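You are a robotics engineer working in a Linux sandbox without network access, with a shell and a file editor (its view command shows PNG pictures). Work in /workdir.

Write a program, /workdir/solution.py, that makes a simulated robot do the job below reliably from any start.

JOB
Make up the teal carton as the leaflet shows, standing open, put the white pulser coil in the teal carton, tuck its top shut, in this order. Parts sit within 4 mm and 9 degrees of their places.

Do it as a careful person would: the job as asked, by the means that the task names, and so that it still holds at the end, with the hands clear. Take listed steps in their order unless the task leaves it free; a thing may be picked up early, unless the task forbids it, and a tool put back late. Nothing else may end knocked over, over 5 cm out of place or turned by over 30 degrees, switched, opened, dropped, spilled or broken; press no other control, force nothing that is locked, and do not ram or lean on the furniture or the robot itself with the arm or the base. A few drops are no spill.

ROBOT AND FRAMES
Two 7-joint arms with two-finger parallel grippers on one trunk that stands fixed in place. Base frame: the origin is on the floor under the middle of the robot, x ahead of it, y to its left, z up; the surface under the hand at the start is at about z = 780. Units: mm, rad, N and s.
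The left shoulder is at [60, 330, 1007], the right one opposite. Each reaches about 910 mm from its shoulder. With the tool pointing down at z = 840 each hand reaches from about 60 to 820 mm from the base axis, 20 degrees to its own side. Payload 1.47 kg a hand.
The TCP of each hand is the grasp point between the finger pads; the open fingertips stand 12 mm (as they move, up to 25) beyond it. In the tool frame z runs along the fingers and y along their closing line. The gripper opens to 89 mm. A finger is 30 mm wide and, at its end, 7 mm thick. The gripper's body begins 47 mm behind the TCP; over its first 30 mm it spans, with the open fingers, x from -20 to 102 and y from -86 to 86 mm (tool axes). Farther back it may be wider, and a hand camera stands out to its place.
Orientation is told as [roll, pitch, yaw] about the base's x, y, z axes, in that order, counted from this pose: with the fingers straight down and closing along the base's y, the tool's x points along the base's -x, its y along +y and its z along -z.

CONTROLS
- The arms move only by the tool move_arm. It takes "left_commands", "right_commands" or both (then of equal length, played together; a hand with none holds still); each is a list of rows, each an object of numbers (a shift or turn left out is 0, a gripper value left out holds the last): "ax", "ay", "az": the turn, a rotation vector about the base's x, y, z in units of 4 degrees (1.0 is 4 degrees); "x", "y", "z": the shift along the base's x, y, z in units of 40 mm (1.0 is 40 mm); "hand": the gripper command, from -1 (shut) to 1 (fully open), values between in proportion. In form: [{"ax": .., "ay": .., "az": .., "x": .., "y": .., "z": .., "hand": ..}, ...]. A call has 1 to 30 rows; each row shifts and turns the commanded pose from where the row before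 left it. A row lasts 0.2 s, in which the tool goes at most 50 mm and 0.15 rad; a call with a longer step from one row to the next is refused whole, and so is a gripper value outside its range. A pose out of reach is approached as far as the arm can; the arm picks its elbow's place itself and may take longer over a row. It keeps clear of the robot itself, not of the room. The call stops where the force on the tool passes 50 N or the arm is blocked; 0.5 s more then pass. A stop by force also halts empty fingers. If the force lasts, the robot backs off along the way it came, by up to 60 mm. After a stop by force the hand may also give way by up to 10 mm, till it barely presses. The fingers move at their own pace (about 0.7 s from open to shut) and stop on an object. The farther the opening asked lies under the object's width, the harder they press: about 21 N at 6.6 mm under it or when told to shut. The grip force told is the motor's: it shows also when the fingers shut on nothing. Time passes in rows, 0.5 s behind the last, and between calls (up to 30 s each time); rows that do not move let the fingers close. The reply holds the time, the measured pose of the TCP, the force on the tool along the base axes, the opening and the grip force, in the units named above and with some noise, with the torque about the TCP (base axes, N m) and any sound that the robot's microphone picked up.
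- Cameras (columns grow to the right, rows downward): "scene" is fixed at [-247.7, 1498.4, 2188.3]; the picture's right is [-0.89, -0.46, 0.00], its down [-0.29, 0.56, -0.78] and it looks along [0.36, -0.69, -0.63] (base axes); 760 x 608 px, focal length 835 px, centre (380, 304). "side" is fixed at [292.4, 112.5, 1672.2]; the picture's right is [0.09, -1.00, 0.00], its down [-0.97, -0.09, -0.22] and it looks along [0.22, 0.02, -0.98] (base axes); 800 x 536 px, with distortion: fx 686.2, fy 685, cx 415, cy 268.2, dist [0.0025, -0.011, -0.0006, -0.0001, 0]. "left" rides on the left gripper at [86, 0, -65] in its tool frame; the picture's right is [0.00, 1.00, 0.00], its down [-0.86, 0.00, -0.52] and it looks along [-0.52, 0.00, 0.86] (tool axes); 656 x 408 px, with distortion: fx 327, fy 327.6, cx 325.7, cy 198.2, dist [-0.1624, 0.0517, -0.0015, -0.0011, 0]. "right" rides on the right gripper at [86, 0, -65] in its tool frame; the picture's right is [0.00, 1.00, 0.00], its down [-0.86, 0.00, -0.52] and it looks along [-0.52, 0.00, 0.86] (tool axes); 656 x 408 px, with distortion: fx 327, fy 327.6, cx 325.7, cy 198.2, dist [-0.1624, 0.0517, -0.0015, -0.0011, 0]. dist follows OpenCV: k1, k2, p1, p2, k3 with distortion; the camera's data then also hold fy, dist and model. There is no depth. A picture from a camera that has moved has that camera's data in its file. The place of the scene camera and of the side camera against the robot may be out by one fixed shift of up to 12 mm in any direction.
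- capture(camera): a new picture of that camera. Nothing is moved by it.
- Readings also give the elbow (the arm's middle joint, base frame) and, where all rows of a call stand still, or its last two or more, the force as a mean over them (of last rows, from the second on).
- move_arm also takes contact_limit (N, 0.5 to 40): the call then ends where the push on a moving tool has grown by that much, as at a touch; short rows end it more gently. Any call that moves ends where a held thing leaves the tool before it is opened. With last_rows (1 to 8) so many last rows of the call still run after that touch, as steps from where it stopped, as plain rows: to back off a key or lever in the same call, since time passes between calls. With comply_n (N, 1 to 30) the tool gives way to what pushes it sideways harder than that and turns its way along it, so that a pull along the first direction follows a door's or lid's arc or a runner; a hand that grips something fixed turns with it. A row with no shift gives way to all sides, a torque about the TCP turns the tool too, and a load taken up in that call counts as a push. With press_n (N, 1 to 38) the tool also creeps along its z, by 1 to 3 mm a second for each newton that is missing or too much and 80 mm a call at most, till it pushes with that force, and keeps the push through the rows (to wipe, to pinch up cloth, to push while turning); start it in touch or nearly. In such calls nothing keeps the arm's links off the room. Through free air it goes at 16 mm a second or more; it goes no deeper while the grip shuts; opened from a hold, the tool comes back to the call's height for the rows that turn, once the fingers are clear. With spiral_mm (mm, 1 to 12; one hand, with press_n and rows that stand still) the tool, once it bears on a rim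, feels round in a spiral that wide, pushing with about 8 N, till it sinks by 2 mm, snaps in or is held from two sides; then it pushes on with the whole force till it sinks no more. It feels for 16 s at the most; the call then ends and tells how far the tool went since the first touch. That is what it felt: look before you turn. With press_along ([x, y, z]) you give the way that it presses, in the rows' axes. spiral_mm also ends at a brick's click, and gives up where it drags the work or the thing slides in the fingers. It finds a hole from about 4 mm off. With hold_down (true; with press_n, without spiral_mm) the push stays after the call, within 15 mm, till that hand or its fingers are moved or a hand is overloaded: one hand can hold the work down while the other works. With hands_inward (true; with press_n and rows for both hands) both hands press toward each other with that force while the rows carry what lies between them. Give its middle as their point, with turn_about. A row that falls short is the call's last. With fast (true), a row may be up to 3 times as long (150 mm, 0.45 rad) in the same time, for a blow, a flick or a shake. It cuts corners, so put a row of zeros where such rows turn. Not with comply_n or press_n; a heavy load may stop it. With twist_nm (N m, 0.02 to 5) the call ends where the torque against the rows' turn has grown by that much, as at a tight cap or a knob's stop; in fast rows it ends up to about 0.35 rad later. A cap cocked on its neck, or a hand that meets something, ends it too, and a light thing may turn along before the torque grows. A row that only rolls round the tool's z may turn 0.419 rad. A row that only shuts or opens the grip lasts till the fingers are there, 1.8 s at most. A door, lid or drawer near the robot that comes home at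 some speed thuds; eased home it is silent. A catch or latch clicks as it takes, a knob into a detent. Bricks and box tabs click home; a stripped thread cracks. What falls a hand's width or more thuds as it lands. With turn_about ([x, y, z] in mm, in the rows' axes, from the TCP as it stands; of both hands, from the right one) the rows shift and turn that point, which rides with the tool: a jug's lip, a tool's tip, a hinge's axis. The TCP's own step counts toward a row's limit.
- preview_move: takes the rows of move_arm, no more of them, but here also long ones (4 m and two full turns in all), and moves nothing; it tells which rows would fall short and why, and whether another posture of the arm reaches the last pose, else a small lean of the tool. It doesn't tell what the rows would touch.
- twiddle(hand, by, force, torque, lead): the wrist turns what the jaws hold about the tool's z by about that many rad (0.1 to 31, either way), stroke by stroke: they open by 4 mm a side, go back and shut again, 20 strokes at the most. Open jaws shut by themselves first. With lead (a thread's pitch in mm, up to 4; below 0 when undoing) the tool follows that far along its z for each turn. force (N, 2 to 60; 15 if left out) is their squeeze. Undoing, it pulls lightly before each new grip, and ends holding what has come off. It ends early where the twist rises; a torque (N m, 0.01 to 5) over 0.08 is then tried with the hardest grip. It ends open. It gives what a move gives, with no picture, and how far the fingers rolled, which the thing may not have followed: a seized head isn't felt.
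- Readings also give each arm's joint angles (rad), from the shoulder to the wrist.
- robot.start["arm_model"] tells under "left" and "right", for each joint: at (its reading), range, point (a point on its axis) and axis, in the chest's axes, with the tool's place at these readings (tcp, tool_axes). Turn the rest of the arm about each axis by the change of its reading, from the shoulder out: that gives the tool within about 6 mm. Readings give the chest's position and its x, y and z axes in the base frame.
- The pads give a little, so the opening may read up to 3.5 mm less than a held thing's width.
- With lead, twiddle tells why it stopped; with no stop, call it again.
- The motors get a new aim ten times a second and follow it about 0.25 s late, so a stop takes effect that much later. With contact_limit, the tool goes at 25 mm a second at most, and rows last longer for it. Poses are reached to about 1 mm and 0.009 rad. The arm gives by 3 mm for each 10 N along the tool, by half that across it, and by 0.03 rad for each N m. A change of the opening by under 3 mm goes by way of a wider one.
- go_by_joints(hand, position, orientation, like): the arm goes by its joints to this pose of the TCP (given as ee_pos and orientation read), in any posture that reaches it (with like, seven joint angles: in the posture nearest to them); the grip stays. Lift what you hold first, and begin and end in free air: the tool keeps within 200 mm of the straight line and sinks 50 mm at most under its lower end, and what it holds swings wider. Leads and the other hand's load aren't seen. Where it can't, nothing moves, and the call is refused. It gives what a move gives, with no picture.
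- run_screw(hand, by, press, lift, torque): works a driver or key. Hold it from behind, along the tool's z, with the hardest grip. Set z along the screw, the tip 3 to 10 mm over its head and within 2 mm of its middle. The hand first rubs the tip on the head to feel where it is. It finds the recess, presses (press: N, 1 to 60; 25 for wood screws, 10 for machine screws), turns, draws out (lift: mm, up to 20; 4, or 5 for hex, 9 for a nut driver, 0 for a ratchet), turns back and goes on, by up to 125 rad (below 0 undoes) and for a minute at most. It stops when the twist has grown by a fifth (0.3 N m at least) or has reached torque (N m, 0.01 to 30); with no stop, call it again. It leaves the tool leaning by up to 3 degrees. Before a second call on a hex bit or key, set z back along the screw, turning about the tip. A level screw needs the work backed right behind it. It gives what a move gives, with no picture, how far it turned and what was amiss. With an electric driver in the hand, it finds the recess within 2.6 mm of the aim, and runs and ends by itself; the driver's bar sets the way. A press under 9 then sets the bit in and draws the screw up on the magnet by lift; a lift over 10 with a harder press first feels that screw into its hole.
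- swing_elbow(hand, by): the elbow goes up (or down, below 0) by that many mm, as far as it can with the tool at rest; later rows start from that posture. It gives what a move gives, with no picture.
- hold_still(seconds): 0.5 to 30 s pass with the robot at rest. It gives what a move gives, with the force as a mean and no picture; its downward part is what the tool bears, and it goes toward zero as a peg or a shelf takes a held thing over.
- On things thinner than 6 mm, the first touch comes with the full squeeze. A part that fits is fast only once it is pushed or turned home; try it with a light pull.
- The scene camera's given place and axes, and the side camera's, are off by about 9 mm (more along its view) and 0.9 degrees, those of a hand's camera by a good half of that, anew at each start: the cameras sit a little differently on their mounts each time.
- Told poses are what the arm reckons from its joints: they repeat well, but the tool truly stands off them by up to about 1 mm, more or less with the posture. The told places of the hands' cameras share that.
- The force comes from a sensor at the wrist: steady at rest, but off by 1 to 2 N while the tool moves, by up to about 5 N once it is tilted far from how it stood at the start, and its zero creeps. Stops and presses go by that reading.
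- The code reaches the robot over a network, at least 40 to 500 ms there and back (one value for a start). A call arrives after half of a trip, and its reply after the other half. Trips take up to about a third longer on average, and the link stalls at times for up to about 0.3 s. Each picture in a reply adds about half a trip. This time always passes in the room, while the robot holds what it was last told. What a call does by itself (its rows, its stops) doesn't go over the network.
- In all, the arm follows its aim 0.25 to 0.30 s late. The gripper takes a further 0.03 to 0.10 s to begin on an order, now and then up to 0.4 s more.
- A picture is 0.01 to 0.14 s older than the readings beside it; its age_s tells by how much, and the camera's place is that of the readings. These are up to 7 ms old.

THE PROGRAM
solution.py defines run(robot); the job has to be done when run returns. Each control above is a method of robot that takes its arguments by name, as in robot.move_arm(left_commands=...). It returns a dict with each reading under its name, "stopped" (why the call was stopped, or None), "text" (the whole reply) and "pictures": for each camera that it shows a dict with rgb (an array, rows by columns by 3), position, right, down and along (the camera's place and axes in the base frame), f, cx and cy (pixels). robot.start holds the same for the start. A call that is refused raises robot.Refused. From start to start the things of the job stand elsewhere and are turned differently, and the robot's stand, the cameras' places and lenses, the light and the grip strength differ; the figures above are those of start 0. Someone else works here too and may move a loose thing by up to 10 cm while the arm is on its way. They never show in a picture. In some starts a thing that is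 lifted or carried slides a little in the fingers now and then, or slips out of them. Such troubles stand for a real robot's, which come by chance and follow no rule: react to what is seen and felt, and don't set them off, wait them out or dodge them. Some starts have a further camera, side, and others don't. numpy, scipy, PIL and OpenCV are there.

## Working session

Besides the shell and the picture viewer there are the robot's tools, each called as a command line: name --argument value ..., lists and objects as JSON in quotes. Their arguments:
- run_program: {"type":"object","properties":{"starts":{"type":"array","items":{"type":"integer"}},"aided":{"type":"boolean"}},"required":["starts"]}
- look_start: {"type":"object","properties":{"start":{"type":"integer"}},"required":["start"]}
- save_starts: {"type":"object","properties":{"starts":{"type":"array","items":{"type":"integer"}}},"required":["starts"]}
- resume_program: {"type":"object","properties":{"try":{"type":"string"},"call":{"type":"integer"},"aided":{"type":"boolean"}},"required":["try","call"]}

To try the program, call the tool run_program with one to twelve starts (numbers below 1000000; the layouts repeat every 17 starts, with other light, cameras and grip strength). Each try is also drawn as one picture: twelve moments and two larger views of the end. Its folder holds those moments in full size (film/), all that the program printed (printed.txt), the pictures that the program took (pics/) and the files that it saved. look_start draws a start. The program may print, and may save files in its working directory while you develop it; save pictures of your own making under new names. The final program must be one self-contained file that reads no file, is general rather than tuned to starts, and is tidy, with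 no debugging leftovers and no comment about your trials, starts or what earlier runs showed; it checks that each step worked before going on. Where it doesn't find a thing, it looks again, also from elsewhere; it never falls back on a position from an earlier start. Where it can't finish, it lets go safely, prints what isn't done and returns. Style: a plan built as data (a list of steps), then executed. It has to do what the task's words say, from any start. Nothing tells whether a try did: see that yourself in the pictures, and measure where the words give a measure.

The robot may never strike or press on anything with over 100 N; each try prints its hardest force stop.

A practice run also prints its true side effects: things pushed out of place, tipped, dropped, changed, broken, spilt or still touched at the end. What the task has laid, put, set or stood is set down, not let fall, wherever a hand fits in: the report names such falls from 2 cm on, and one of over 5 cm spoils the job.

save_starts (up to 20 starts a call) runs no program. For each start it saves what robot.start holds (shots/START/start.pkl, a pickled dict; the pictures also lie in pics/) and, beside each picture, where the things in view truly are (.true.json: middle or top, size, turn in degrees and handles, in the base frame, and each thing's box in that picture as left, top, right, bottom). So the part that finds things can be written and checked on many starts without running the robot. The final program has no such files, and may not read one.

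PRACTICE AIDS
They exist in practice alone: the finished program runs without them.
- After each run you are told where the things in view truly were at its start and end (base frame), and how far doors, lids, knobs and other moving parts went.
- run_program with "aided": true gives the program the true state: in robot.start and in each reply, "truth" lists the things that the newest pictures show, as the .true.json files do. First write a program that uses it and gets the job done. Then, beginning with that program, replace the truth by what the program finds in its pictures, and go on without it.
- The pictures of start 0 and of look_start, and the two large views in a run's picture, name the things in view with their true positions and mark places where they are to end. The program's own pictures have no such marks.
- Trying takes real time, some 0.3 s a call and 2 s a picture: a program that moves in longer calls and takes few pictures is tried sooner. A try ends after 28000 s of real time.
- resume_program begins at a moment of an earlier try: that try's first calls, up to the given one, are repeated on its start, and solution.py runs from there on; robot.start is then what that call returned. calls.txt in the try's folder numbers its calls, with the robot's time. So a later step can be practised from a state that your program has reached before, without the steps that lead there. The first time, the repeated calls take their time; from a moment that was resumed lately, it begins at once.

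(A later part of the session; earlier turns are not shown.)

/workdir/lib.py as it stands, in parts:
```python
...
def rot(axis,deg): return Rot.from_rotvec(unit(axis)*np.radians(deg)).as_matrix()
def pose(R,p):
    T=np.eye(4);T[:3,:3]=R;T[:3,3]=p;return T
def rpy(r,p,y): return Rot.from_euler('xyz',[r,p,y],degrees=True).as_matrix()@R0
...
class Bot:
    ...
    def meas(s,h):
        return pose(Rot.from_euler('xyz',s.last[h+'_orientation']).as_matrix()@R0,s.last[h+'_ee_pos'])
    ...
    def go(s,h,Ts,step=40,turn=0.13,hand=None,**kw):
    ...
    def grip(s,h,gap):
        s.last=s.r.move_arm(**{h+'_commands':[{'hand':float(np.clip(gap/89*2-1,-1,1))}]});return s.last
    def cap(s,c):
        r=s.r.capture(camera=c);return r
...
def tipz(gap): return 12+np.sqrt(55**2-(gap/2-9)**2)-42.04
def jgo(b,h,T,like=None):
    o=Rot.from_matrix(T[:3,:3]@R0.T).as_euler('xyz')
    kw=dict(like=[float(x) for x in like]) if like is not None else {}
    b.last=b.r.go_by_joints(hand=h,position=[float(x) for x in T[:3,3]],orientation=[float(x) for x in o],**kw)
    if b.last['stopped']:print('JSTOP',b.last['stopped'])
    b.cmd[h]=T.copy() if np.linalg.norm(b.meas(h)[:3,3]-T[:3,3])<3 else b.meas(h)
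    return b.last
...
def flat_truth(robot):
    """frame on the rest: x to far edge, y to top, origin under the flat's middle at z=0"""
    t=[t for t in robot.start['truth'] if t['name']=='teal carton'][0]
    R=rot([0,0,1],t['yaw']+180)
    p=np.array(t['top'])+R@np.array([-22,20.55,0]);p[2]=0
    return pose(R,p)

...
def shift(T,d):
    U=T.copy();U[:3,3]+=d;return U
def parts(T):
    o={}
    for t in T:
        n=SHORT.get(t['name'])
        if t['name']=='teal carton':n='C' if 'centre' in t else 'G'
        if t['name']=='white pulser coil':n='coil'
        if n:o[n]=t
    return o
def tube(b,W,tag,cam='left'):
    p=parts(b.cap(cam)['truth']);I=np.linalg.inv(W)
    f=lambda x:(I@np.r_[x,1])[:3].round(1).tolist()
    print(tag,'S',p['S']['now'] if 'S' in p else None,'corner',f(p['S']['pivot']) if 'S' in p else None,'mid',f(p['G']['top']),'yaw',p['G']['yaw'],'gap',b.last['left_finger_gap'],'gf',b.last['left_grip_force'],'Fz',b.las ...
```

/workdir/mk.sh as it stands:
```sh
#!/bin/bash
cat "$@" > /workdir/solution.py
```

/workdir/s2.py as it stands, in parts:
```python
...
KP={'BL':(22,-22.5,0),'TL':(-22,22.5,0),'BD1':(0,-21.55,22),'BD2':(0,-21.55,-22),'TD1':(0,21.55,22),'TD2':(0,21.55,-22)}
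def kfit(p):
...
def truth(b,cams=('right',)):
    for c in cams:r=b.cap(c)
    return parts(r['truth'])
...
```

resume_program --try "029_start12" --call 5 --aided true

```text
start 12: the program ran to its end; ended at 25 s after 17 calls; force stops 0; side effects: none; picture: runs/030_start12/film.png
truly, at the start (base frame, mm): white pulser coil middle [489.0, -49.0, 790.0], turned 49.0 degrees; teal carton top [577.0, 66.0, 819.0], turned -156.0 degrees; back box flap middle [565.0, -344.0, 915.0], turned to -18.0 degrees (shut 90.0, open -18.0); top tuck middle [499.0, 132.0, 802.0], turned to 0.0 degrees (shut 90.0, open 0.0); left box flap middle [456.0, -430.0, 912.0], turned to -18.0 degrees (shut 90.0, open -18.0); sealed carton middle [495.0, -383.0, 850.0], turned 0.0 degrees; top lid middle [511.0, 107.0, 802.0], turned to 0.0 degrees (shut 90.0, open 0.0); sealed carton middle [542.0, -383.0, 850.0], turned 0.0 degrees; bottom label-side dust flap middle [541.0, 36.0, 799.0], turned to -0.0 degrees (shut 90.0, open 0.0); carton panel middle [529.0, 66.0, 802.0], turned to 6.0 degrees (shut 0.0, open 90.0); top far-side dust flap middle [555.0, 113.0, 800.0], turned to 0.0 degrees (shut 90.0, open 0.0); side panel middle [529.0, 66.0, 799.0], turned to 6.0 degrees (shut 0.0, open 90.0); bottom tuck middle [599.0, 19.0, 796.0], turned to -0.0 degrees (shut 90.0, open 0.0); sealed carton middle [588.0, -383.0, 850.0], turned 0.0 degrees; sealed carton middle [495.0, -430.0, 850.0], turned 0.0 degrees; bottom lid middle [587.0, 44.0, 796.0], turned to -0.0 degrees (shut 90.0, open 0.0)
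truly, at the end (base frame, mm): teal carton middle [570.0, 86.0, 796.0], turned -156.0 degrees; white pulser coil middle [489.0, -49.0, 790.0], turned 49.0 degrees; teal carton top [579.0, 68.0, 819.0], turned -156.0 degrees; carton panel middle [532.0, 69.0, 811.0], turned to 18.4 degrees (shut 0.0, open 90.0); carton panel middle [572.0, 87.0, 804.0], turned to 18.4 degrees (shut 0.0, open 90.0); side panel middle [531.0, 69.0, 803.0], turned to 18.4 degrees (shut 0.0, open 90.0); blank rest middle [552.0, 76.0, 789.0], turned -66.0 degrees; bottom far-side dust flap middle [586.0, 58.0, 804.0], turned to 0.0 degrees (shut 90.0, open 0.0); top far-side dust flap middle [557.0, 116.0, 804.0], turned to 0.0 degrees (shut 90.0, open 0.0); bottom label-side dust flap middle [543.0, 39.0, 804.0], turned to -0.0 degrees (shut 90.0, open 0.0); top lid middle [514.0, 110.0, 811.0], turned to 0.8 degrees (shut 90.0, open 0.0); bottom lid middle [589.0, 46.0, 796.0], turned to -0.1 degrees (shut 90.0, open 0.0); top tuck middle [503.0, 135.0, 810.0], turned to 0.1 degrees (shut 90.0, open 0.0); bottom tuck middle [600.0, 21.0, 796.0], turned to -0.0 degrees (shut 90.0, open 0.0); carton leaflet middle [742.0, -74.0, 913.0], turned -91.0 degrees; left box flap middle [456.0, -430.0, 912.0], turned to -18.0 degrees (shut 90.0, open -18.0)
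truly, parts that move: back box flap turns from 90 (shut) to -18 (open) degrees: -18 at the start, -18 to -18 on the way, -18 at the end; top tuck turns from 90 (shut) to 0 (open) degrees: 0 at the start, 0 to 0.1 on the way, 0.1 at the end; left box flap turns from 90 (shut) to -18 (open) degrees: -18 at the start, -18 to -18 on the way, -18 at the end; top lid turns from 90 (shut) to 0 (open) degrees: 0 at the start, 0 to 0.8 on the way, 0.8 at the end; bottom label-side dust flap turns from 90 (shut) to 0 (open) degrees: -0 at the start, -0 to -0 on the way, -0 at the end; carton panel turns from 0 (shut) to 90 (open) degrees: 6 at the start, 6 to 6 on the way, 6 at the end; top far-side dust flap turns from 90 (shut) to 0 (open) degrees: 0 at the start, 0 to 0 on the way, 0 at the end; side panel turns from 0 (shut) to 90 (open) degrees: 6 at the start, 5.9 to 44 on the way, 18.4 at the end
[  4.5  -0.3 800. ]
pre S 5.9 corner [4.2, -23.6, 797.0] mid [26.1, -21.3, 819.0] yaw -156.0 gap 88.8 gf 0.1 Fz -0.2
g80 S 8.9 corner [4.2, -23.6, 797.0] mid [25.7, -22.2, 820.0] yaw -156.0 gap 87.5 gf 27.5 Fz 3.1
3 S 25.4 corner [5.1, -24.0, 797.0] mid [22.5, -21.9, 822.0] yaw -156.0 gap 86.0 gf 23.3 Fz 7.9
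6 S 31.7 corner [4.7, -24.9, 797.0] mid [21.2, -22.4, 823.0] yaw -156.0 gap 84.8 gf 15.9 Fz 7.1
off left 4.0 []
9 S 39.3 corner [4.7, -24.9, 797.0] mid [19.9, -22.9, 824.0] yaw -156.0 gap 83.2 gf 11.9 Fz 6.5
12 S 39.5 corner [4.7, -24.9, 797.0] mid [19.0, -22.5, 824.0] yaw -156.0 gap 83.2 gf 12.2 Fz 5.9
16 S 44.0 corner [4.2, -23.6, 797.0] mid [17.1, -21.7, 825.0] yaw -156.0 gap 82.0 gf 6.2 Fz 4.2
STOP left stopped in row 1 (left hand): the held thing left the tool; the commanded pose is now the measured one
20 S 32.3 corner [5.0, -21.8, 797.0] mid [13.9, -19.1, 826.0] yaw -156.0 gap 80.5 gf 0.1 Fz 0.1
25 S 18.3 corner [2.8, -21.9, 797.0] mid [24.6, -19.5, 819.0] yaw -156.0 gap 80.0 gf 0.0 Fz 0.2
```

```bash
cd /workdir && cat > exp.py <<'EOF'
def glide(b,h,pts,step=5,turn=.08,**kw):
    """pts: (T,gap); gap ramped"""
    rows=[];T0=b.cmd[h];g0=b.g
    for T,g in pts:
        r=b.rows(T0,[T],step,turn)
        for i,q in enumerate(r):q['hand']=(g0+(g-g0)*(i+1)/len(r))/44.5-1
        rows+=r;T0=T;g0=g
    b.g=g0
    b.last=b.r.move_arm(**{h+'_commands':rows},**kw)
    if b.last['stopped']:print('STOP',b.last['stopped'][:70]);b.cmd[h]=b.meas(h)
    else:b.cmd[h]=T0
def run(robot):
    b=Bot(robot);h='left'
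    R=rot([0,0,1],24);p=np.array([577,66,0.])+R@np.array([-22,20.55,0]);W=pose(R,p)
    def M(x,z,be,gap,back=10.5):
        R=rot([0,1,0],-be)@rpy(0,0,-90)
        return W@pose(R,np.array([x,0,z])-R[:,2]*(tipz(gap)-back))
    def D(S,cx,be,up=0):
        L=44*np.sin(np.radians(S/2));g=88*np.cos(np.radians(S/2));t=np.radians(be)
        return M(cx-L*np.sin(t),797+up+L*np.cos(t),be,g,12),g-2
    b.g=88.8
    b.grip(h,84);b.g=84;tube(b,W,'g84')
    for pts in ([D(30,4.5,-2),D(45,4.5,0)],[D(60,6,2),D(70,12,5,1)],[D(85,22,12,1),D(100,32,19,1)],[D(115,35,22),D(130,35,22)]):
        glide(b,h,pts);tube(b,W,'')
EOF
./mk.sh lib.py s1.py s2.py exp.py
```

```text
(no output)
```

resume_program --try "029_start12" --call 5 --aided true

```text
start 12: the program ran to its end; ended at 23 s after 10 calls; force stops 0; side effects: none; picture: runs/031_start12/film.png
truly, at the start (base frame, mm): white pulser coil middle [489.0, -49.0, 790.0], turned 49.0 degrees; teal carton top [577.0, 66.0, 819.0], turned -156.0 degrees; back box flap middle [565.0, -344.0, 915.0], turned to -18.0 degrees (shut 90.0, open -18.0); top tuck middle [499.0, 132.0, 802.0], turned to 0.0 degrees (shut 90.0, open 0.0); left box flap middle [456.0, -430.0, 912.0], turned to -18.0 degrees (shut 90.0, open -18.0); sealed carton middle [495.0, -383.0, 850.0], turned 0.0 degrees; top lid middle [511.0, 107.0, 802.0], turned to 0.0 degrees (shut 90.0, open 0.0); sealed carton middle [542.0, -383.0, 850.0], turned 0.0 degrees; bottom label-side dust flap middle [541.0, 36.0, 799.0], turned to -0.0 degrees (shut 90.0, open 0.0); carton panel middle [529.0, 66.0, 802.0], turned to 6.0 degrees (shut 0.0, open 90.0); top far-side dust flap middle [555.0, 113.0, 800.0], turned to 0.0 degrees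 (shut 90.0, open 0.0); side panel middle [529.0, 66.0, 799.0], turned to 6.0 degrees (shut 0.0, open 90.0); bottom tuck middle [599.0, 19.0, 796.0], turned to -0.0 degrees (shut 90.0, open 0.0); sealed carton middle [588.0, -383.0, 850.0], turned 0.0 degrees; sealed carton middle [495.0, -430.0, 850.0], turned 0.0 degrees; bottom lid middle [587.0, 44.0, 796.0], turned to -0.0 degrees (shut 90.0, open 0.0)
truly, at the end (base frame, mm): teal carton middle [577.0, 89.0, 796.0], turned -155.0 degrees; white pulser coil middle [489.0, -49.0, 790.0], turned 49.0 degrees; teal carton top [586.0, 71.0, 819.0], turned -155.0 degrees; carton panel middle [577.0, 89.0, 799.0], turned to 3.6 degrees (shut 0.0, open 90.0); carton panel middle [537.0, 71.0, 800.0], turned to 3.6 degrees (shut 0.0, open 90.0); top far-side dust flap middle [563.0, 118.0, 799.0], turned to 0.0 degrees (shut 90.0, open 0.0); blank rest middle [552.0, 77.0, 789.0], turned -66.0 degrees; bottom far-side dust flap middle [592.0, 60.0, 799.0], turned to 0.0 degrees (shut 90.0, open 0.0); bottom label-side dust flap middle [550.0, 41.0, 798.0], turned to -0.0 degrees (shut 90.0, open 0.0); bottom lid middle [596.0, 49.0, 796.0], turned to -0.2 degrees (shut 90.0, open 0.0); top lid middle [519.0, 111.0, 800.0], turned to 0.2 degrees (shut 90.0, open 0.0); bottom tuck middle [608.0, 24.0, 796.0], turned to -0.0 degrees (shut 90.0, open 0.0); top tuck middle [507.0, 136.0, 800.0], turned to 0.0 degrees (shut 90.0, open 0.0); carton leaflet middle [742.0, -74.0, 913.0], turned -91.0 degrees; left box flap middle [456.0, -430.0, 912.0], turned to -18.0 degrees (shut 90.0, open -18.0); back box flap middle [565.0, -344.0, 915.0], turned to -18.0 degrees (shut 90.0, open -18.0)
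truly, parts that move: back box flap turns from 90 (shut) to -18 (open) degrees: -18 at the start, -18 to -18 on the way, -18 at the end; top tuck turns from 90 (shut) to 0 (open) degrees: 0 at the start, 0 to 0 on the way, 0 at the end; left box flap turns from 90 (shut) to -18 (open) degrees: -18 at the start, -18 to -18 on the way, -18 at the end; top lid turns from 90 (shut) to 0 (open) degrees: 0 at the start, 0 to 0.2 on the way, 0.2 at the end; bottom label-side dust flap turns from 90 (shut) to 0 (open) degrees: -0 at the start, -0 to -0 on the way, -0 at the end; carton panel turns from 0 (shut) to 90 (open) degrees: 6 at the start, 6 to 6 on the way, 6 at the end; top far-side dust flap turns from 90 (shut) to 0 (open) degrees: 0 at the start, 0 to 0 on the way, 0 at the end; side panel turns from 0 (shut) to 90 (open) degrees: 6 at the start, 3.6 to 6 on the way, 3.6 at the end
g84 S 5.5 corner [4.2, -23.6, 797.0] mid [26.1, -21.3, 819.0] yaw -156.0 gap 87.5 gf 13.3 Fz 1.4
STOP stopped in row 4 (left hand): the held thing left the tool; the comman
 S 3.6 corner [10.0, -22.9, 797.0] mid [32.3, -19.6, 819.0] yaw -155.0 gap 78.8 gf 0.1 Fz 0.0
 S 3.6 corner [10.0, -22.9, 797.0] mid [32.3, -19.6, 819.0] yaw -155.0 gap 70.5 gf 0.1 Fz -0.3
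 S 3.6 corner [10.0, -22.9, 797.0] mid [32.3, -19.6, 819.0] yaw -155.0 gap 54.5 gf 0.1 Fz -0.1
 S 3.6 corner [10.0, -22.9, 797.0] mid [32.3, -19.6, 819.0] yaw -155.0 gap 35.2 gf 0.1 Fz 0.0
```

```bash
cd /workdir && cat > exp.py <<'EOF'
def run(robot):
    b=Bot(robot);h='left'
    R=rot([0,0,1],24);p=np.array([577,66,0.])+R@np.array([-22,20.55,0]);W=pose(R,p)
    b.grip(h,84);tube(b,W,'g84')
    T=b.meas(h)
    for dz in (1,2,3,5,7,9,12,15):
        b.go(h,shift(T,[0,0,dz]),step=6);tube(b,W,dz)
EOF
./mk.sh lib.py s1.py s2.py exp.py
```

```text
(no output)
```

resume_program --try "029_start12" --call 5 --aided true

```text
start 12: the program ran to its end; ended at 25 s after 18 calls; force stops 0; side effects: teal carton  back is still touched; teal carton  side b is still touched; picture: runs/032_start12/film.png
truly, at the start (base frame, mm): white pulser coil middle [489.0, -49.0, 790.0], turned 49.0 degrees; teal carton top [577.0, 66.0, 819.0], turned -156.0 degrees; back box flap middle [565.0, -344.0, 915.0], turned to -18.0 degrees (shut 90.0, open -18.0); top tuck middle [499.0, 132.0, 802.0], turned to 0.0 degrees (shut 90.0, open 0.0); left box flap middle [456.0, -430.0, 912.0], turned to -18.0 degrees (shut 90.0, open -18.0); sealed carton middle [495.0, -383.0, 850.0], turned 0.0 degrees; top lid middle [511.0, 107.0, 802.0], turned to 0.0 degrees (shut 90.0, open 0.0); sealed carton middle [542.0, -383.0, 850.0], turned 0.0 degrees; bottom label-side dust flap middle [541.0, 36.0, 799.0], turned to -0.0 degrees (shut 90.0, open 0.0); carton panel middle [529.0, 66.0, 802.0], turned to 6.0 degrees (shut 0.0, open 90.0); top far-side dust flap middle [555.0, 113.0, 800.0], turned to 0.0 degrees (shut 90.0, open 0.0); side panel middle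 [529.0, 66.0, 799.0], turned to 6.0 degrees (shut 0.0, open 90.0); bottom tuck middle [599.0, 19.0, 796.0], turned to -0.0 degrees (shut 90.0, open 0.0); sealed carton middle [588.0, -383.0, 850.0], turned 0.0 degrees; sealed carton middle [495.0, -430.0, 850.0], turned 0.0 degrees; bottom lid middle [587.0, 44.0, 796.0], turned to -0.0 degrees (shut 90.0, open 0.0)
truly, at the end (base frame, mm): white pulser coil middle [489.0, -49.0, 790.0], turned 49.0 degrees; teal carton top [579.0, 66.0, 820.0], turned -156.0 degrees; carton panel middle [570.0, 85.0, 798.0], turned to -0.0 degrees (shut 0.0, open 90.0); blank rest middle [552.0, 77.0, 789.0], turned -66.0 degrees; carton panel middle [530.0, 67.0, 800.0], turned to -0.0 degrees (shut 0.0, open 90.0); top far-side dust flap middle [556.0, 114.0, 798.0], turned to 0.0 degrees (shut 90.0, open 0.0); bottom far-side dust flap middle [584.0, 56.0, 798.0], turned to 0.0 degrees (shut 90.0, open 0.0); bottom label-side dust flap middle [542.0, 37.0, 799.0], turned to -0.0 degrees (shut 90.0, open 0.0); top lid middle [512.0, 108.0, 800.0], turned to 0.4 degrees (shut 90.0, open 0.0); bottom lid middle [588.0, 44.0, 798.0], turned to -0.2 degrees (shut 90.0, open 0.0); top tuck middle [501.0, 133.0, 799.0], turned to 0.1 degrees (shut 90.0, open 0.0); bottom tuck middle [599.0, 19.0, 797.0], turned to -0.0 degrees (shut 90.0, open 0.0); carton leaflet middle [742.0, -74.0, 913.0], turned -91.0 degrees; left box flap middle [456.0, -430.0, 912.0], turned to -18.0 degrees (shut 90.0, open -18.0); back box flap middle [565.0, -344.0, 915.0], turned to -18.0 degrees (shut 90.0, open -18.0); sealed carton middle [495.0, -383.0, 850.0], turned 0.0 degrees
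truly, parts that move: back box flap turns from 90 (shut) to -18 (open) degrees: -18 at the start, -18 to -18 on the way, -18 at the end; top tuck turns from 90 (shut) to 0 (open) degrees: 0 at the start, 0 to 0.1 on the way, 0.1 at the end; left box flap turns from 90 (shut) to -18 (open) degrees: -18 at the start, -18 to -18 on the way, -18 at the end; top lid turns from 90 (shut) to 0 (open) degrees: 0 at the start, 0 to 0.4 on the way, 0.4 at the end; bottom label-side dust flap turns from 90 (shut) to 0 (open) degrees: -0 at the start, -0 to -0 on the way, -0 at the end; carton panel turns from 0 (shut) to 90 (open) degrees: 6 at the start, 6 to 6 on the way, 6 at the end; top far-side dust flap turns from 90 (shut) to 0 (open) degrees: 0 at the start, 0 to 0 on the way, 0 at the end; side panel turns from 0 (shut) to 90 (open) degrees: 6 at the start, -0 to 27.4 on the way, -0 at the end
g84 S 5.5 corner [4.2, -23.6, 797.0] mid [26.1, -21.3, 819.0] yaw -156.0 gap 87.5 gf 13.3 Fz 1.4
1 S 9.7 corner [4.2, -23.6, 797.0] mid [24.7, -21.8, 820.0] yaw -156.0 gap 87.5 gf 13.4 Fz 1.4
2 S 10.6 corner [4.2, -23.6, 797.0] mid [24.7, -21.8, 820.0] yaw -156.0 gap 87.5 gf 12.9 Fz 1.3
3 S 14.3 corner [4.2, -23.6, 797.0] mid [24.7, -21.8, 821.0] yaw -156.0 gap 87.2 gf 12.6 Fz 1.9
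5 S 19.8 corner [4.2, -23.6, 797.0] mid [23.4, -22.3, 821.0] yaw -156.0 gap 86.8 gf 10.6 Fz 2.7
7 S 24.4 corner [4.2, -23.6, 797.0] mid [22.5, -21.9, 822.0] yaw -156.0 gap 86.0 gf 6.2 Fz 2.1
9 S 27.4 corner [4.2, -23.6, 797.0] mid [21.6, -21.5, 823.0] yaw -156.0 gap 85.5 gf 4.9 Fz 1.6
STOP left stopped in row 1 (left hand): the held thing left the tool; the commanded pose is now the measured one
12 S -0.0 corner [4.2, -23.6, 798.0] mid [27.0, -21.7, 819.0] yaw -156.0 gap 86.8 gf 6.3 Fz 2.3
15 S -0.0 corner [2.4, -22.8, 798.0] mid [23.8, -21.4, 820.0] yaw -156.0 gap 85.5 gf 5.7 Fz 0.1
```

```bash
cd /workdir
cat > exp.py <<'EOF'
def run(robot):
    b=Bot(robot);h='left'
    R=rot([0,0,1],24);p=np.array([577,66,0.])+R@np.array([-22,20.55,0]);W=pose(R,p)
    def M(x,z,be,gap,back=10.5):
        R=rot([0,1,0],-be)@rpy(0,0,-90)
        return W@pose(R,np.array([x,0,z])-R[:,2]*(tipz(gap)-back))
    def D(S,cx,be,up=-1):
        L=44*np.sin(np.radians(S/2));g=88*np.cos(np.radians(S/2))+.8;t=np.radians(be)
        return M(cx-L*np.sin(t),797+up+L*np.cos(t),be,g,11)
    b.grip(h,83);tube(b,W,'g83')
    for S,cx,be,g in((25,5,-2.5,83),(42,6,-2,79.5),(57,8,0,76),(72,9,5,70),(87,9,10,63),(102,9,15,55),(117,9,20,46),(132,9,22,36)):
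        b.go(h,D(S,cx,be),step=2,turn=.04,hand=g/44.5-1);tube(b,W,S)
    b.r.hold_still(seconds=1)
    for g,be,x,z in((48,22,19,830),(58,20,17,826),(68,12,14,824),(76,0,14,824)):
        b.go(h,M(x-27,z+1,be,g),step=10,hand=g/44.5-1);tube(b,W,g)
    b.r.hold_still(seconds=2);tube(b,W,'free')
    def G(gap):
        R=rot([1,0,0],-15)@rpy(0,0,-90)
        return W@pose(R,np.array([-13,-3,797+44-26])-R[:,2]*tipz(gap))
    b.go(h,G(44))
    b.grip(h,38);tube(b,W,'grip')
    b.go(h,shift(G(44),[0,0,40]),step=10);tube(b,W,'lift')
    off=None
    def chk(tag):
        nonlocal off
        p=truth(b,(h,))
        if sum(k in p for k in KP)<3:print(tag,'unseen',b.last[h+'_finger_gap']);return
        H=np.linalg.inv(kfit(p))@b.meas(h);o=np.r_[H[:3,3],np.degrees(np.arcsin(H[1,2]))/2,p['S']['now']/2 if 'S' in p else 45]
        if off is None or np.linalg.norm(o-off)>1.5:print(tag,b.last['clock'],o*[1,1,1,2,2],'gap',b.last[h+'_finger_gap'],b.last[h+'_grip_force']);off=o
    chk('lift');R=b.cmd[h][:3,:3]
    for i in range(10):
        if b.last[h+'_finger_gap']<41:break
        b.go(h,pose(R,[500,0,920]));chk(f'a{i}')
        b.go(h,pose(rot([0,0,1],20)@R,[490,150,900]));chk(f'b{i}')
EOF
./mk.sh lib.py s1.py s2.py exp.py
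```

```text
(no output)
```

resume_program --try "029_start12" --call 5 --aided true

```text
start 12: the program ran to its end; ended at 44 s after 35 calls; force stops 0; side effects: teal carton is still touched; picture: runs/033_start12/film.png
truly, at the start (base frame, mm): white pulser coil middle [489.0, -49.0, 790.0], turned 49.0 degrees; teal carton top [577.0, 66.0, 819.0], turned -156.0 degrees; back box flap middle [565.0, -344.0, 915.0], turned to -18.0 degrees (shut 90.0, open -18.0); top tuck middle [499.0, 132.0, 802.0], turned to 0.0 degrees (shut 90.0, open 0.0); left box flap middle [456.0, -430.0, 912.0], turned to -18.0 degrees (shut 90.0, open -18.0); sealed carton middle [495.0, -383.0, 850.0], turned 0.0 degrees; top lid middle [511.0, 107.0, 802.0], turned to 0.0 degrees (shut 90.0, open 0.0); sealed carton middle [542.0, -383.0, 850.0], turned 0.0 degrees; bottom label-side dust flap middle [541.0, 36.0, 799.0], turned to -0.0 degrees (shut 90.0, open 0.0); carton panel middle [529.0, 66.0, 802.0], turned to 6.0 degrees (shut 0.0, open 90.0); top far-side dust flap middle [555.0, 113.0, 800.0], turned to 0.0 degrees (shut 90.0, open 0.0); side panel middle [529.0, 66.0, 799.0], turned to 6.0 degrees (shut 0.0, open 90.0); bottom tuck middle [599.0, 19.0, 796.0], turned to -0.0 degrees (shut 90.0, open 0.0); sealed carton middle [588.0, -383.0, 850.0], turned 0.0 degrees; sealed carton middle [495.0, -430.0, 850.0], turned 0.0 degrees; bottom lid middle [587.0, 44.0, 796.0], turned to -0.0 degrees (shut 90.0, open 0.0)
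truly, at the end (base frame, mm): teal carton middle [554.0, 77.0, 842.0], turned -156.0 degrees; white pulser coil middle [489.0, -49.0, 790.0], turned 49.0 degrees; teal carton top [542.0, 50.0, 843.0], turned -156.0 degrees; carton panel middle [541.0, 72.0, 848.0], turned to 38.9 degrees (shut 0.0, open 90.0); top far-side dust flap middle [528.0, 101.0, 847.0], turned to 0.0 degrees (shut 90.0, open 0.0); bottom far-side dust flap middle [555.0, 42.0, 848.0], turned to 0.0 degrees (shut 90.0, open 0.0); bottom lid middle [572.0, 36.0, 842.0], turned to 0.3 degrees (shut 90.0, open 0.0); carton panel middle [528.0, 66.0, 809.0], turned to 38.9 degrees (shut 0.0, open 90.0); side panel middle [541.0, 71.0, 803.0], turned to 38.9 degrees (shut 0.0, open 90.0); top label-side dust flap middle [529.0, 101.0, 804.0], turned to -0.0 degrees (shut 90.0, open 0.0); top lid middle [510.0, 107.0, 808.0], turned to 1.6 degrees (shut 90.0, open 0.0); bottom label-side dust flap middle [553.0, 41.0, 802.0], turned to -0.0 degrees (shut 90.0, open 0.0); bottom tuck middle [583.0, 11.0, 842.0], turned to -0.0 degrees (shut 90.0, open 0.0); blank rest middle [552.0, 77.0, 789.0], turned -66.0 degrees; top tuck middle [500.0, 132.0, 808.0], turned to 0.0 degrees (shut 90.0, open 0.0); carton leaflet middle [742.0, -74.0, 913.0], turned -91.0 degrees
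truly, parts that move: back box flap turns from 90 (shut) to -18 (open) degrees: -18 at the start, -18 to -18 on the way, -18 at the end; top tuck turns from 90 (shut) to 0 (open) degrees: 0 at the start, 0 to 0.1 on the way, 0 at the end; left box flap turns from 90 (shut) to -18 (open) degrees: -18 at the start, -18 to -18 on the way, -18 at the end; top lid turns from 90 (shut) to 0 (open) degrees: 0 at the start, 0 to 1.7 on the way, 1.6 at the end; bottom label-side dust flap turns from 90 (shut) to 0 (open) degrees: -0 at the start, -0 to -0 on the way, -0 at the end; carton panel turns from 0 (shut) to 90 (open) degrees: 6 at the start, 6 to 6 on the way, 6 at the end; top far-side dust flap turns from 90 (shut) to 0 (open) degrees: 0 at the start, 0 to 0 on the way, 0 at the end; side panel turns from 0 (shut) to 90 (open) degrees: 6 at the start, 5.5 to 62.5 on the way, 38.9 at the end
g83 S 5.5 corner [4.2, -23.6, 797.0] mid [26.1, -21.3, 819.0] yaw -156.0 gap 87.5 gf 16.1 Fz 1.8
25 S 27.0 corner [5.1, -24.0, 797.0] mid [22.5, -21.9, 822.0] yaw -156.0 gap 85.5 gf 10.6 Fz 3.9
42 S 46.8 corner [6.1, -24.4, 797.0] mid [19.0, -22.5, 825.0] yaw -156.0 gap 81.2 gf 5.2 Fz 3.1
STOP left stopped in row 4 (left hand): the held thing left the tool; the commanded pose is now the measured one
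57 S 62.5 corner [12.3, -22.8, 798.0] mid [14.0, -21.4, 829.0] yaw -155.0 gap 74.5 gf 0.1 Fz 0.5
72 S 38.7 corner [9.1, -22.5, 803.0] mid [9.9, -20.6, 835.0] yaw -156.0 gap 70.0 gf 0.5 Fz -0.1
87 S 44.0 corner [15.4, -23.1, 804.0] mid [4.5, -20.4, 833.0] yaw -156.0 gap 63.2 gf 0.2 Fz -0.4
102 S 49.7 corner [13.6, -22.3, 808.0] mid [-3.1, -20.3, 834.0] yaw -156.0 gap 55.2 gf 0.1 Fz -0.4
117 S 44.6 corner [14.5, -22.7, 822.0] mid [-9.8, -20.6, 840.0] yaw 24.0 gap 46.0 gf 0.0 Fz -0.4
132 S 40.0 corner [10.0, -22.9, 826.0] mid [-16.5, -20.9, 842.0] yaw 24.0 gap 36.0 gf 0.1 Fz -0.4
48 S 40.6 corner [11.3, -22.4, 824.0] mid [-14.2, -20.8, 842.0] yaw 24.0 gap 48.0 gf 0.0 Fz 0.0
58 S 41.3 corner [13.2, -23.2, 823.0] mid [-11.1, -21.1, 842.0] yaw 24.0 gap 58.0 gf 0.0 Fz -0.1
68 S 44.3 corner [17.6, -23.0, 821.0] mid [-6.6, -20.9, 841.0] yaw 24.0 gap 68.0 gf 0.1 Fz -0.3
76 S 44.4 corner [23.0, -23.2, 816.0] mid [2.3, -20.5, 839.0] yaw -156.0 gap 76.0 gf 0.0 Fz 0.2
free S 44.0 corner [22.1, -22.8, 816.0] mid [2.3, -20.5, 839.0] yaw -156.0 gap 76.0 gf 0.0 Fz 0.2
grip S 40.9 corner [6.5, -23.5, 819.0] mid [-15.6, -21.3, 842.0] yaw -157.0 gap 38.5 gf 0.2 Fz 0.1
lift S 38.9 corner [5.1, -24.0, 820.0] mid [-16.5, -20.9, 843.0] yaw -157.0 gap 38.0 gf 0.2 Fz -0.4
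lift 43.7 [ 24.    2.8  47.2 -13.4  38.9] gap 38.0 0.2
```

```bash
cd /workdir && cat > exp.py <<'EOF'
def run(robot):
    b=Bot(robot);h='left'
    R=rot([0,0,1],24);p=np.array([577,66,0.])+R@np.array([-22,20.55,0]);W=pose(R,p)
    def P(x,z,be,gap=88.8):
        R=rot([0,1,0],-be)@rpy(0,0,-90)
        ny=R[:,1]*np.sign(R[0,1])
        return W@pose(R,np.array([x,0,z])+ny*gap/2-R[:,2]*tipz(gap))
    for k in range(4):
        b.grip(h,81);tube(b,W,'g')
        T=b.meas(h)
        b.go(h,shift(T,[0,0,24]),step=4);tube(b,W,'lift')
        if not b.last['stopped']:
            b.go(h,shift(T,[0,0,32]),step=4);tube(b,W,'lift2');b.r.hold_still(seconds=3);tube(b,W,'wait')
            b.go(h,shift(T,[0,0,16]),step=4);tube(b,W,'down')
        b.grip(h,89);b.go(h,P(-56,830,12));b.r.hold_still(seconds=3);tube(b,W,'rest')
        pp=parts(b.cap(h)['truth']);c=(np.linalg.inv(W)@np.r_[pp['S']['pivot'],1])[:3]
        if c[0]<-3 or c[0]>9 or c[2]>799:break
        b.go(h,[P(-52,788,12),P(max(-40,c[0]-43),788,12)],step=5)
        x=max(-40,c[0]-43)
        b.go(h,[P(x,788,3.5),P(x,790,-2.5)],turn=.03)
EOF
./mk.sh lib.py s1.py s2.py exp.py
```

```text
(no output)
```

resume_program --try "029_start12" --call 5 --aided true

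```text
start 12: the program ran to its end; ended at 82 s after 50 calls; force stops 0; side effects: none; picture: runs/034_start12/film.png
truly, at the start (base frame, mm): white pulser coil middle [489.0, -49.0, 790.0], turned 49.0 degrees; teal carton top [577.0, 66.0, 819.0], turned -156.0 degrees; back box flap middle [565.0, -344.0, 915.0], turned to -18.0 degrees (shut 90.0, open -18.0); top tuck middle [499.0, 132.0, 802.0], turned to 0.0 degrees (shut 90.0, open 0.0); left box flap middle [456.0, -430.0, 912.0], turned to -18.0 degrees (shut 90.0, open -18.0); sealed carton middle [495.0, -383.0, 850.0], turned 0.0 degrees; top lid middle [511.0, 107.0, 802.0], turned to 0.0 degrees (shut 90.0, open 0.0); sealed carton middle [542.0, -383.0, 850.0], turned 0.0 degrees; bottom label-side dust flap middle [541.0, 36.0, 799.0], turned to -0.0 degrees (shut 90.0, open 0.0); carton panel middle [529.0, 66.0, 802.0], turned to 6.0 degrees (shut 0.0, open 90.0); top far-side dust flap middle [555.0, 113.0, 800.0], turned to 0.0 degrees (shut 90.0, open 0.0); side panel middle [529.0, 66.0, 799.0], turned to 6.0 degrees (shut 0.0, open 90.0); bottom tuck middle [599.0, 19.0, 796.0], turned to -0.0 degrees (shut 90.0, open 0.0); sealed carton middle [588.0, -383.0, 850.0], turned 0.0 degrees; sealed carton middle [495.0, -430.0, 850.0], turned 0.0 degrees; bottom lid middle [587.0, 44.0, 796.0], turned to -0.0 degrees (shut 90.0, open 0.0)
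truly, at the end (base frame, mm): teal carton middle [574.0, 86.0, 796.0], turned -156.0 degrees; white pulser coil middle [489.0, -49.0, 790.0], turned 49.0 degrees; teal carton top [582.0, 67.0, 819.0], turned -156.0 degrees; blank rest middle [554.0, 76.0, 789.0], turned -66.0 degrees; carton panel middle [575.0, 87.0, 804.0], turned to 17.4 degrees (shut 0.0, open 90.0); side panel middle [535.0, 69.0, 803.0], turned to 17.4 degrees (shut 0.0, open 90.0); carton panel middle [536.0, 69.0, 810.0], turned to 17.4 degrees (shut 0.0, open 90.0); top far-side dust flap middle [561.0, 116.0, 804.0], turned to 0.0 degrees (shut 90.0, open 0.0); bottom far-side dust flap middle [589.0, 58.0, 803.0], turned to 0.0 degrees (shut 90.0, open 0.0); bottom label-side dust flap middle [547.0, 39.0, 803.0], turned to -0.0 degrees (shut 90.0, open 0.0); top lid middle [518.0, 110.0, 810.0], turned to 1.6 degrees (shut 90.0, open 0.0); bottom lid middle [592.0, 45.0, 796.0], turned to -0.7 degrees (shut 90.0, open 0.0); top tuck middle [506.0, 135.0, 809.0], turned to 0.1 degrees (shut 90.0, open 0.0); bottom tuck middle [603.0, 20.0, 796.0], turned to -0.0 degrees (shut 90.0, open 0.0); carton leaflet middle [742.0, -74.0, 913.0], turned -91.0 degrees; left box flap middle [456.0, -430.0, 912.0], turned to -18.0 degrees (shut 90.0, open -18.0)
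truly, parts that move: back box flap turns from 90 (shut) to -18 (open) degrees: -18 at the start, -18 to -18 on the way, -18 at the end; top tuck turns from 90 (shut) to 0 (open) degrees: 0 at the start, 0 to 0.1 on the way, 0.1 at the end; left box flap turns from 90 (shut) to -18 (open) degrees: -18 at the start, -18 to -18 on the way, -18 at the end; top lid turns from 90 (shut) to 0 (open) degrees: 0 at the start, 0 to 1.6 on the way, 1.6 at the end; bottom label-side dust flap turns from 90 (shut) to 0 (open) degrees: -0 at the start, -0 to -0 on the way, -0 at the end; carton panel turns from 0 (shut) to 90 (open) degrees: 6 at the start, 6 to 6 on the way, 6 at the end; top far-side dust flap turns from 90 (shut) to 0 (open) degrees: 0 at the start, 0 to 0 on the way, 0 at the end; side panel turns from 0 (shut) to 90 (open) degrees: 6 at the start, 5.9 to 54.7 on the way, 17.4 at the end
g S 8.5 corner [4.2, -23.6, 797.0] mid [25.7, -22.2, 819.0] yaw -156.0 gap 87.5 gf 27.2 Fz 2.8
lift S 54.6 corner [4.2, -23.6, 801.0] mid [14.9, -21.8, 830.0] yaw -156.0 gap 78.8 gf 0.7 Fz -0.3
lift2 S 54.6 corner [4.2, -23.6, 809.0] mid [14.9, -21.8, 838.0] yaw -156.0 gap 78.5 gf 0.3 Fz -0.6
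wait S 54.7 corner [4.2, -23.6, 809.0] mid [14.9, -21.8, 838.0] yaw -156.0 gap 78.5 gf 0.3 Fz -0.6
down S 49.3 corner [4.2, -23.6, 797.0] mid [15.8, -22.2, 825.0] yaw -156.0 gap 80.5 gf 3.6 Fz 2.9
rest S 12.0 corner [4.2, -23.6, 797.0] mid [26.1, -21.3, 819.0] yaw -156.0 gap 88.8 gf 0.1 Fz -0.1
g S 21.1 corner [6.1, -24.4, 797.0] mid [25.7, -22.2, 821.0] yaw -156.0 gap 86.5 gf 19.6 Fz 6.1
STOP left stopped in row 7 (left hand): the held thing left the tool; the commanded pose is now the measured one
lift S 12.2 corner [4.2, -23.6, 797.0] mid [26.1, -21.3, 819.0] yaw -156.0 gap 80.8 gf 0.0 Fz -0.4
rest S 12.2 corner [4.2, -23.6, 797.0] mid [26.1, -21.3, 819.0] yaw -156.0 gap 88.8 gf 0.1 Fz -0.3
g S 20.6 corner [6.1, -24.4, 797.0] mid [26.6, -22.6, 820.0] yaw -156.0 gap 86.5 gf 20.9 Fz 5.9
STOP left stopped in row 7 (left hand): the held thing left the tool; the commanded pose is now the measured one
lift S 17.8 corner [6.5, -23.5, 797.0] mid [29.2, -21.6, 819.0] yaw -156.0 gap 81.2 gf 0.0 Fz 0.5
rest S 17.4 corner [6.5, -23.5, 797.0] mid [29.2, -21.6, 819.0] yaw -156.0 gap 88.8 gf 0.1 Fz -0.2
g S 26.2 corner [8.3, -24.3, 797.0] mid [27.9, -22.1, 821.0] yaw -156.0 gap 85.2 gf 17.5 Fz 6.5
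STOP left stopped in row 4 (left hand): the held thing left the tool; the commanded pose is now the measured one
lift S 35.6 corner [3.3, -23.2, 797.0] mid [25.1, -20.9, 819.0] yaw -156.0 gap 79.5 gf 0.1 Fz 0.0
rest S 17.4 corner [5.5, -23.1, 797.0] mid [27.0, -21.7, 819.0] yaw -156.0 gap 88.8 gf 0.1 Fz -0.2
```

```bash
cd /workdir && cat > s1.py <<'EOF'
def open_flat(b,W):
    h='left'
    b.go('right',pose(rpy(0,0,0),[400,-300,1120]))
    jgo(b,h,pose(rpy(0,0,-90),[450,200,1050]),[0.6,0.37,-0.11,1.98,0.06,0.8,2.03])
    def P(x,z,be,gap=88.8): # near fingertip inner edge
        R=rot([0,1,0],-be)@rpy(0,0,-90)
        ny=R[:,1]*np.sign(R[0,1])
        return W@pose(R,np.array([x,0,z])+ny*gap/2-R[:,2]*tipz(gap))
    def M(x,z,be,gap,back=10.5): # point on the tool axis, back from the tips
        R=rot([0,1,0],-be)@rpy(0,0,-90)
        return W@pose(R,np.array([x,0,z])-R[:,2]*(tipz(gap)-back))
    b.go(h,[P(-48,900,12),P(-48,820,12)]);b.cmd[h]=b.meas(h)
    b.go(h,[P(-48,788,12),P(-40,788,12)],step=5)
    b.go(h,[P(-40,788,3.5),P(-40,790,-2.5)],turn=.03)
    b.grip(h,37);tube(b,W,'grip')
    c=np.array([34,797]);L=40.5
    b.go(h,M(c[0]-8,c[1]+L+1,8,37),step=30,turn=.1);tube(b,W,'up')
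    t=np.radians(22)
    b.go(h,M(c[0]-L*np.sin(t),c[1]+L*np.cos(t),22,37),step=10);tube(b,W,'tilt')
    b.r.hold_still(seconds=1)
    for g,be,x,z in((48,22,19,830),(58,20,17,826),(68,12,14,824),(76,0,14,824)):
        b.go(h,M(x,z,be,g),step=10,hand=g/44.5-1)
    b.r.hold_still(seconds=2);tube(b,W,'free')
    def G(gap):
        R=rot([1,0,0],-15)@rpy(0,0,-90)
        return W@pose(R,np.array([14,-3,796+44-26])-R[:,2]*tipz(gap))
    b.go(h,G(44))
    b.grip(h,38)
    b.go(h,shift(G(44),[0,0,40]),step=10);tube(b,W,'lift')
EOF
cat > exp.py <<'EOF'
def run(robot):
    b=Bot(robot);h='left'
    open_flat(b,flat_truth(robot))
    off=None
    def chk(tag):
        nonlocal off
        p=truth(b,(h,))
        if sum(k in p for k in KP)<3:print(tag,'unseen',b.last[h+'_finger_gap']);return
        H=np.linalg.inv(kfit(p))@b.meas(h);o=np.r_[H[:3,3],np.degrees(np.arcsin(H[1,2]))/2,p['S']['now']/2 if 'S' in p else 45]
        if off is None or np.linalg.norm(o-off)>1.5:print(tag,b.last['clock'],o*[1,1,1,2,2],'gap',b.last[h+'_finger_gap'],b.last[h+'_grip_force']);off=o
    chk('lift');R=b.cmd[h][:3,:3]
    for i in range(12):
        if b.last[h+'_finger_gap']<41:break
        b.go(h,pose(R,[500,0,920]));chk(f'a{i}')
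        b.go(h,pose(rot([0,0,1],20)@R,[490,150,900]));chk(f'b{i}')
EOF
./mk.sh lib.py s1.py s2.py exp.py
```

```text
(no output)
```

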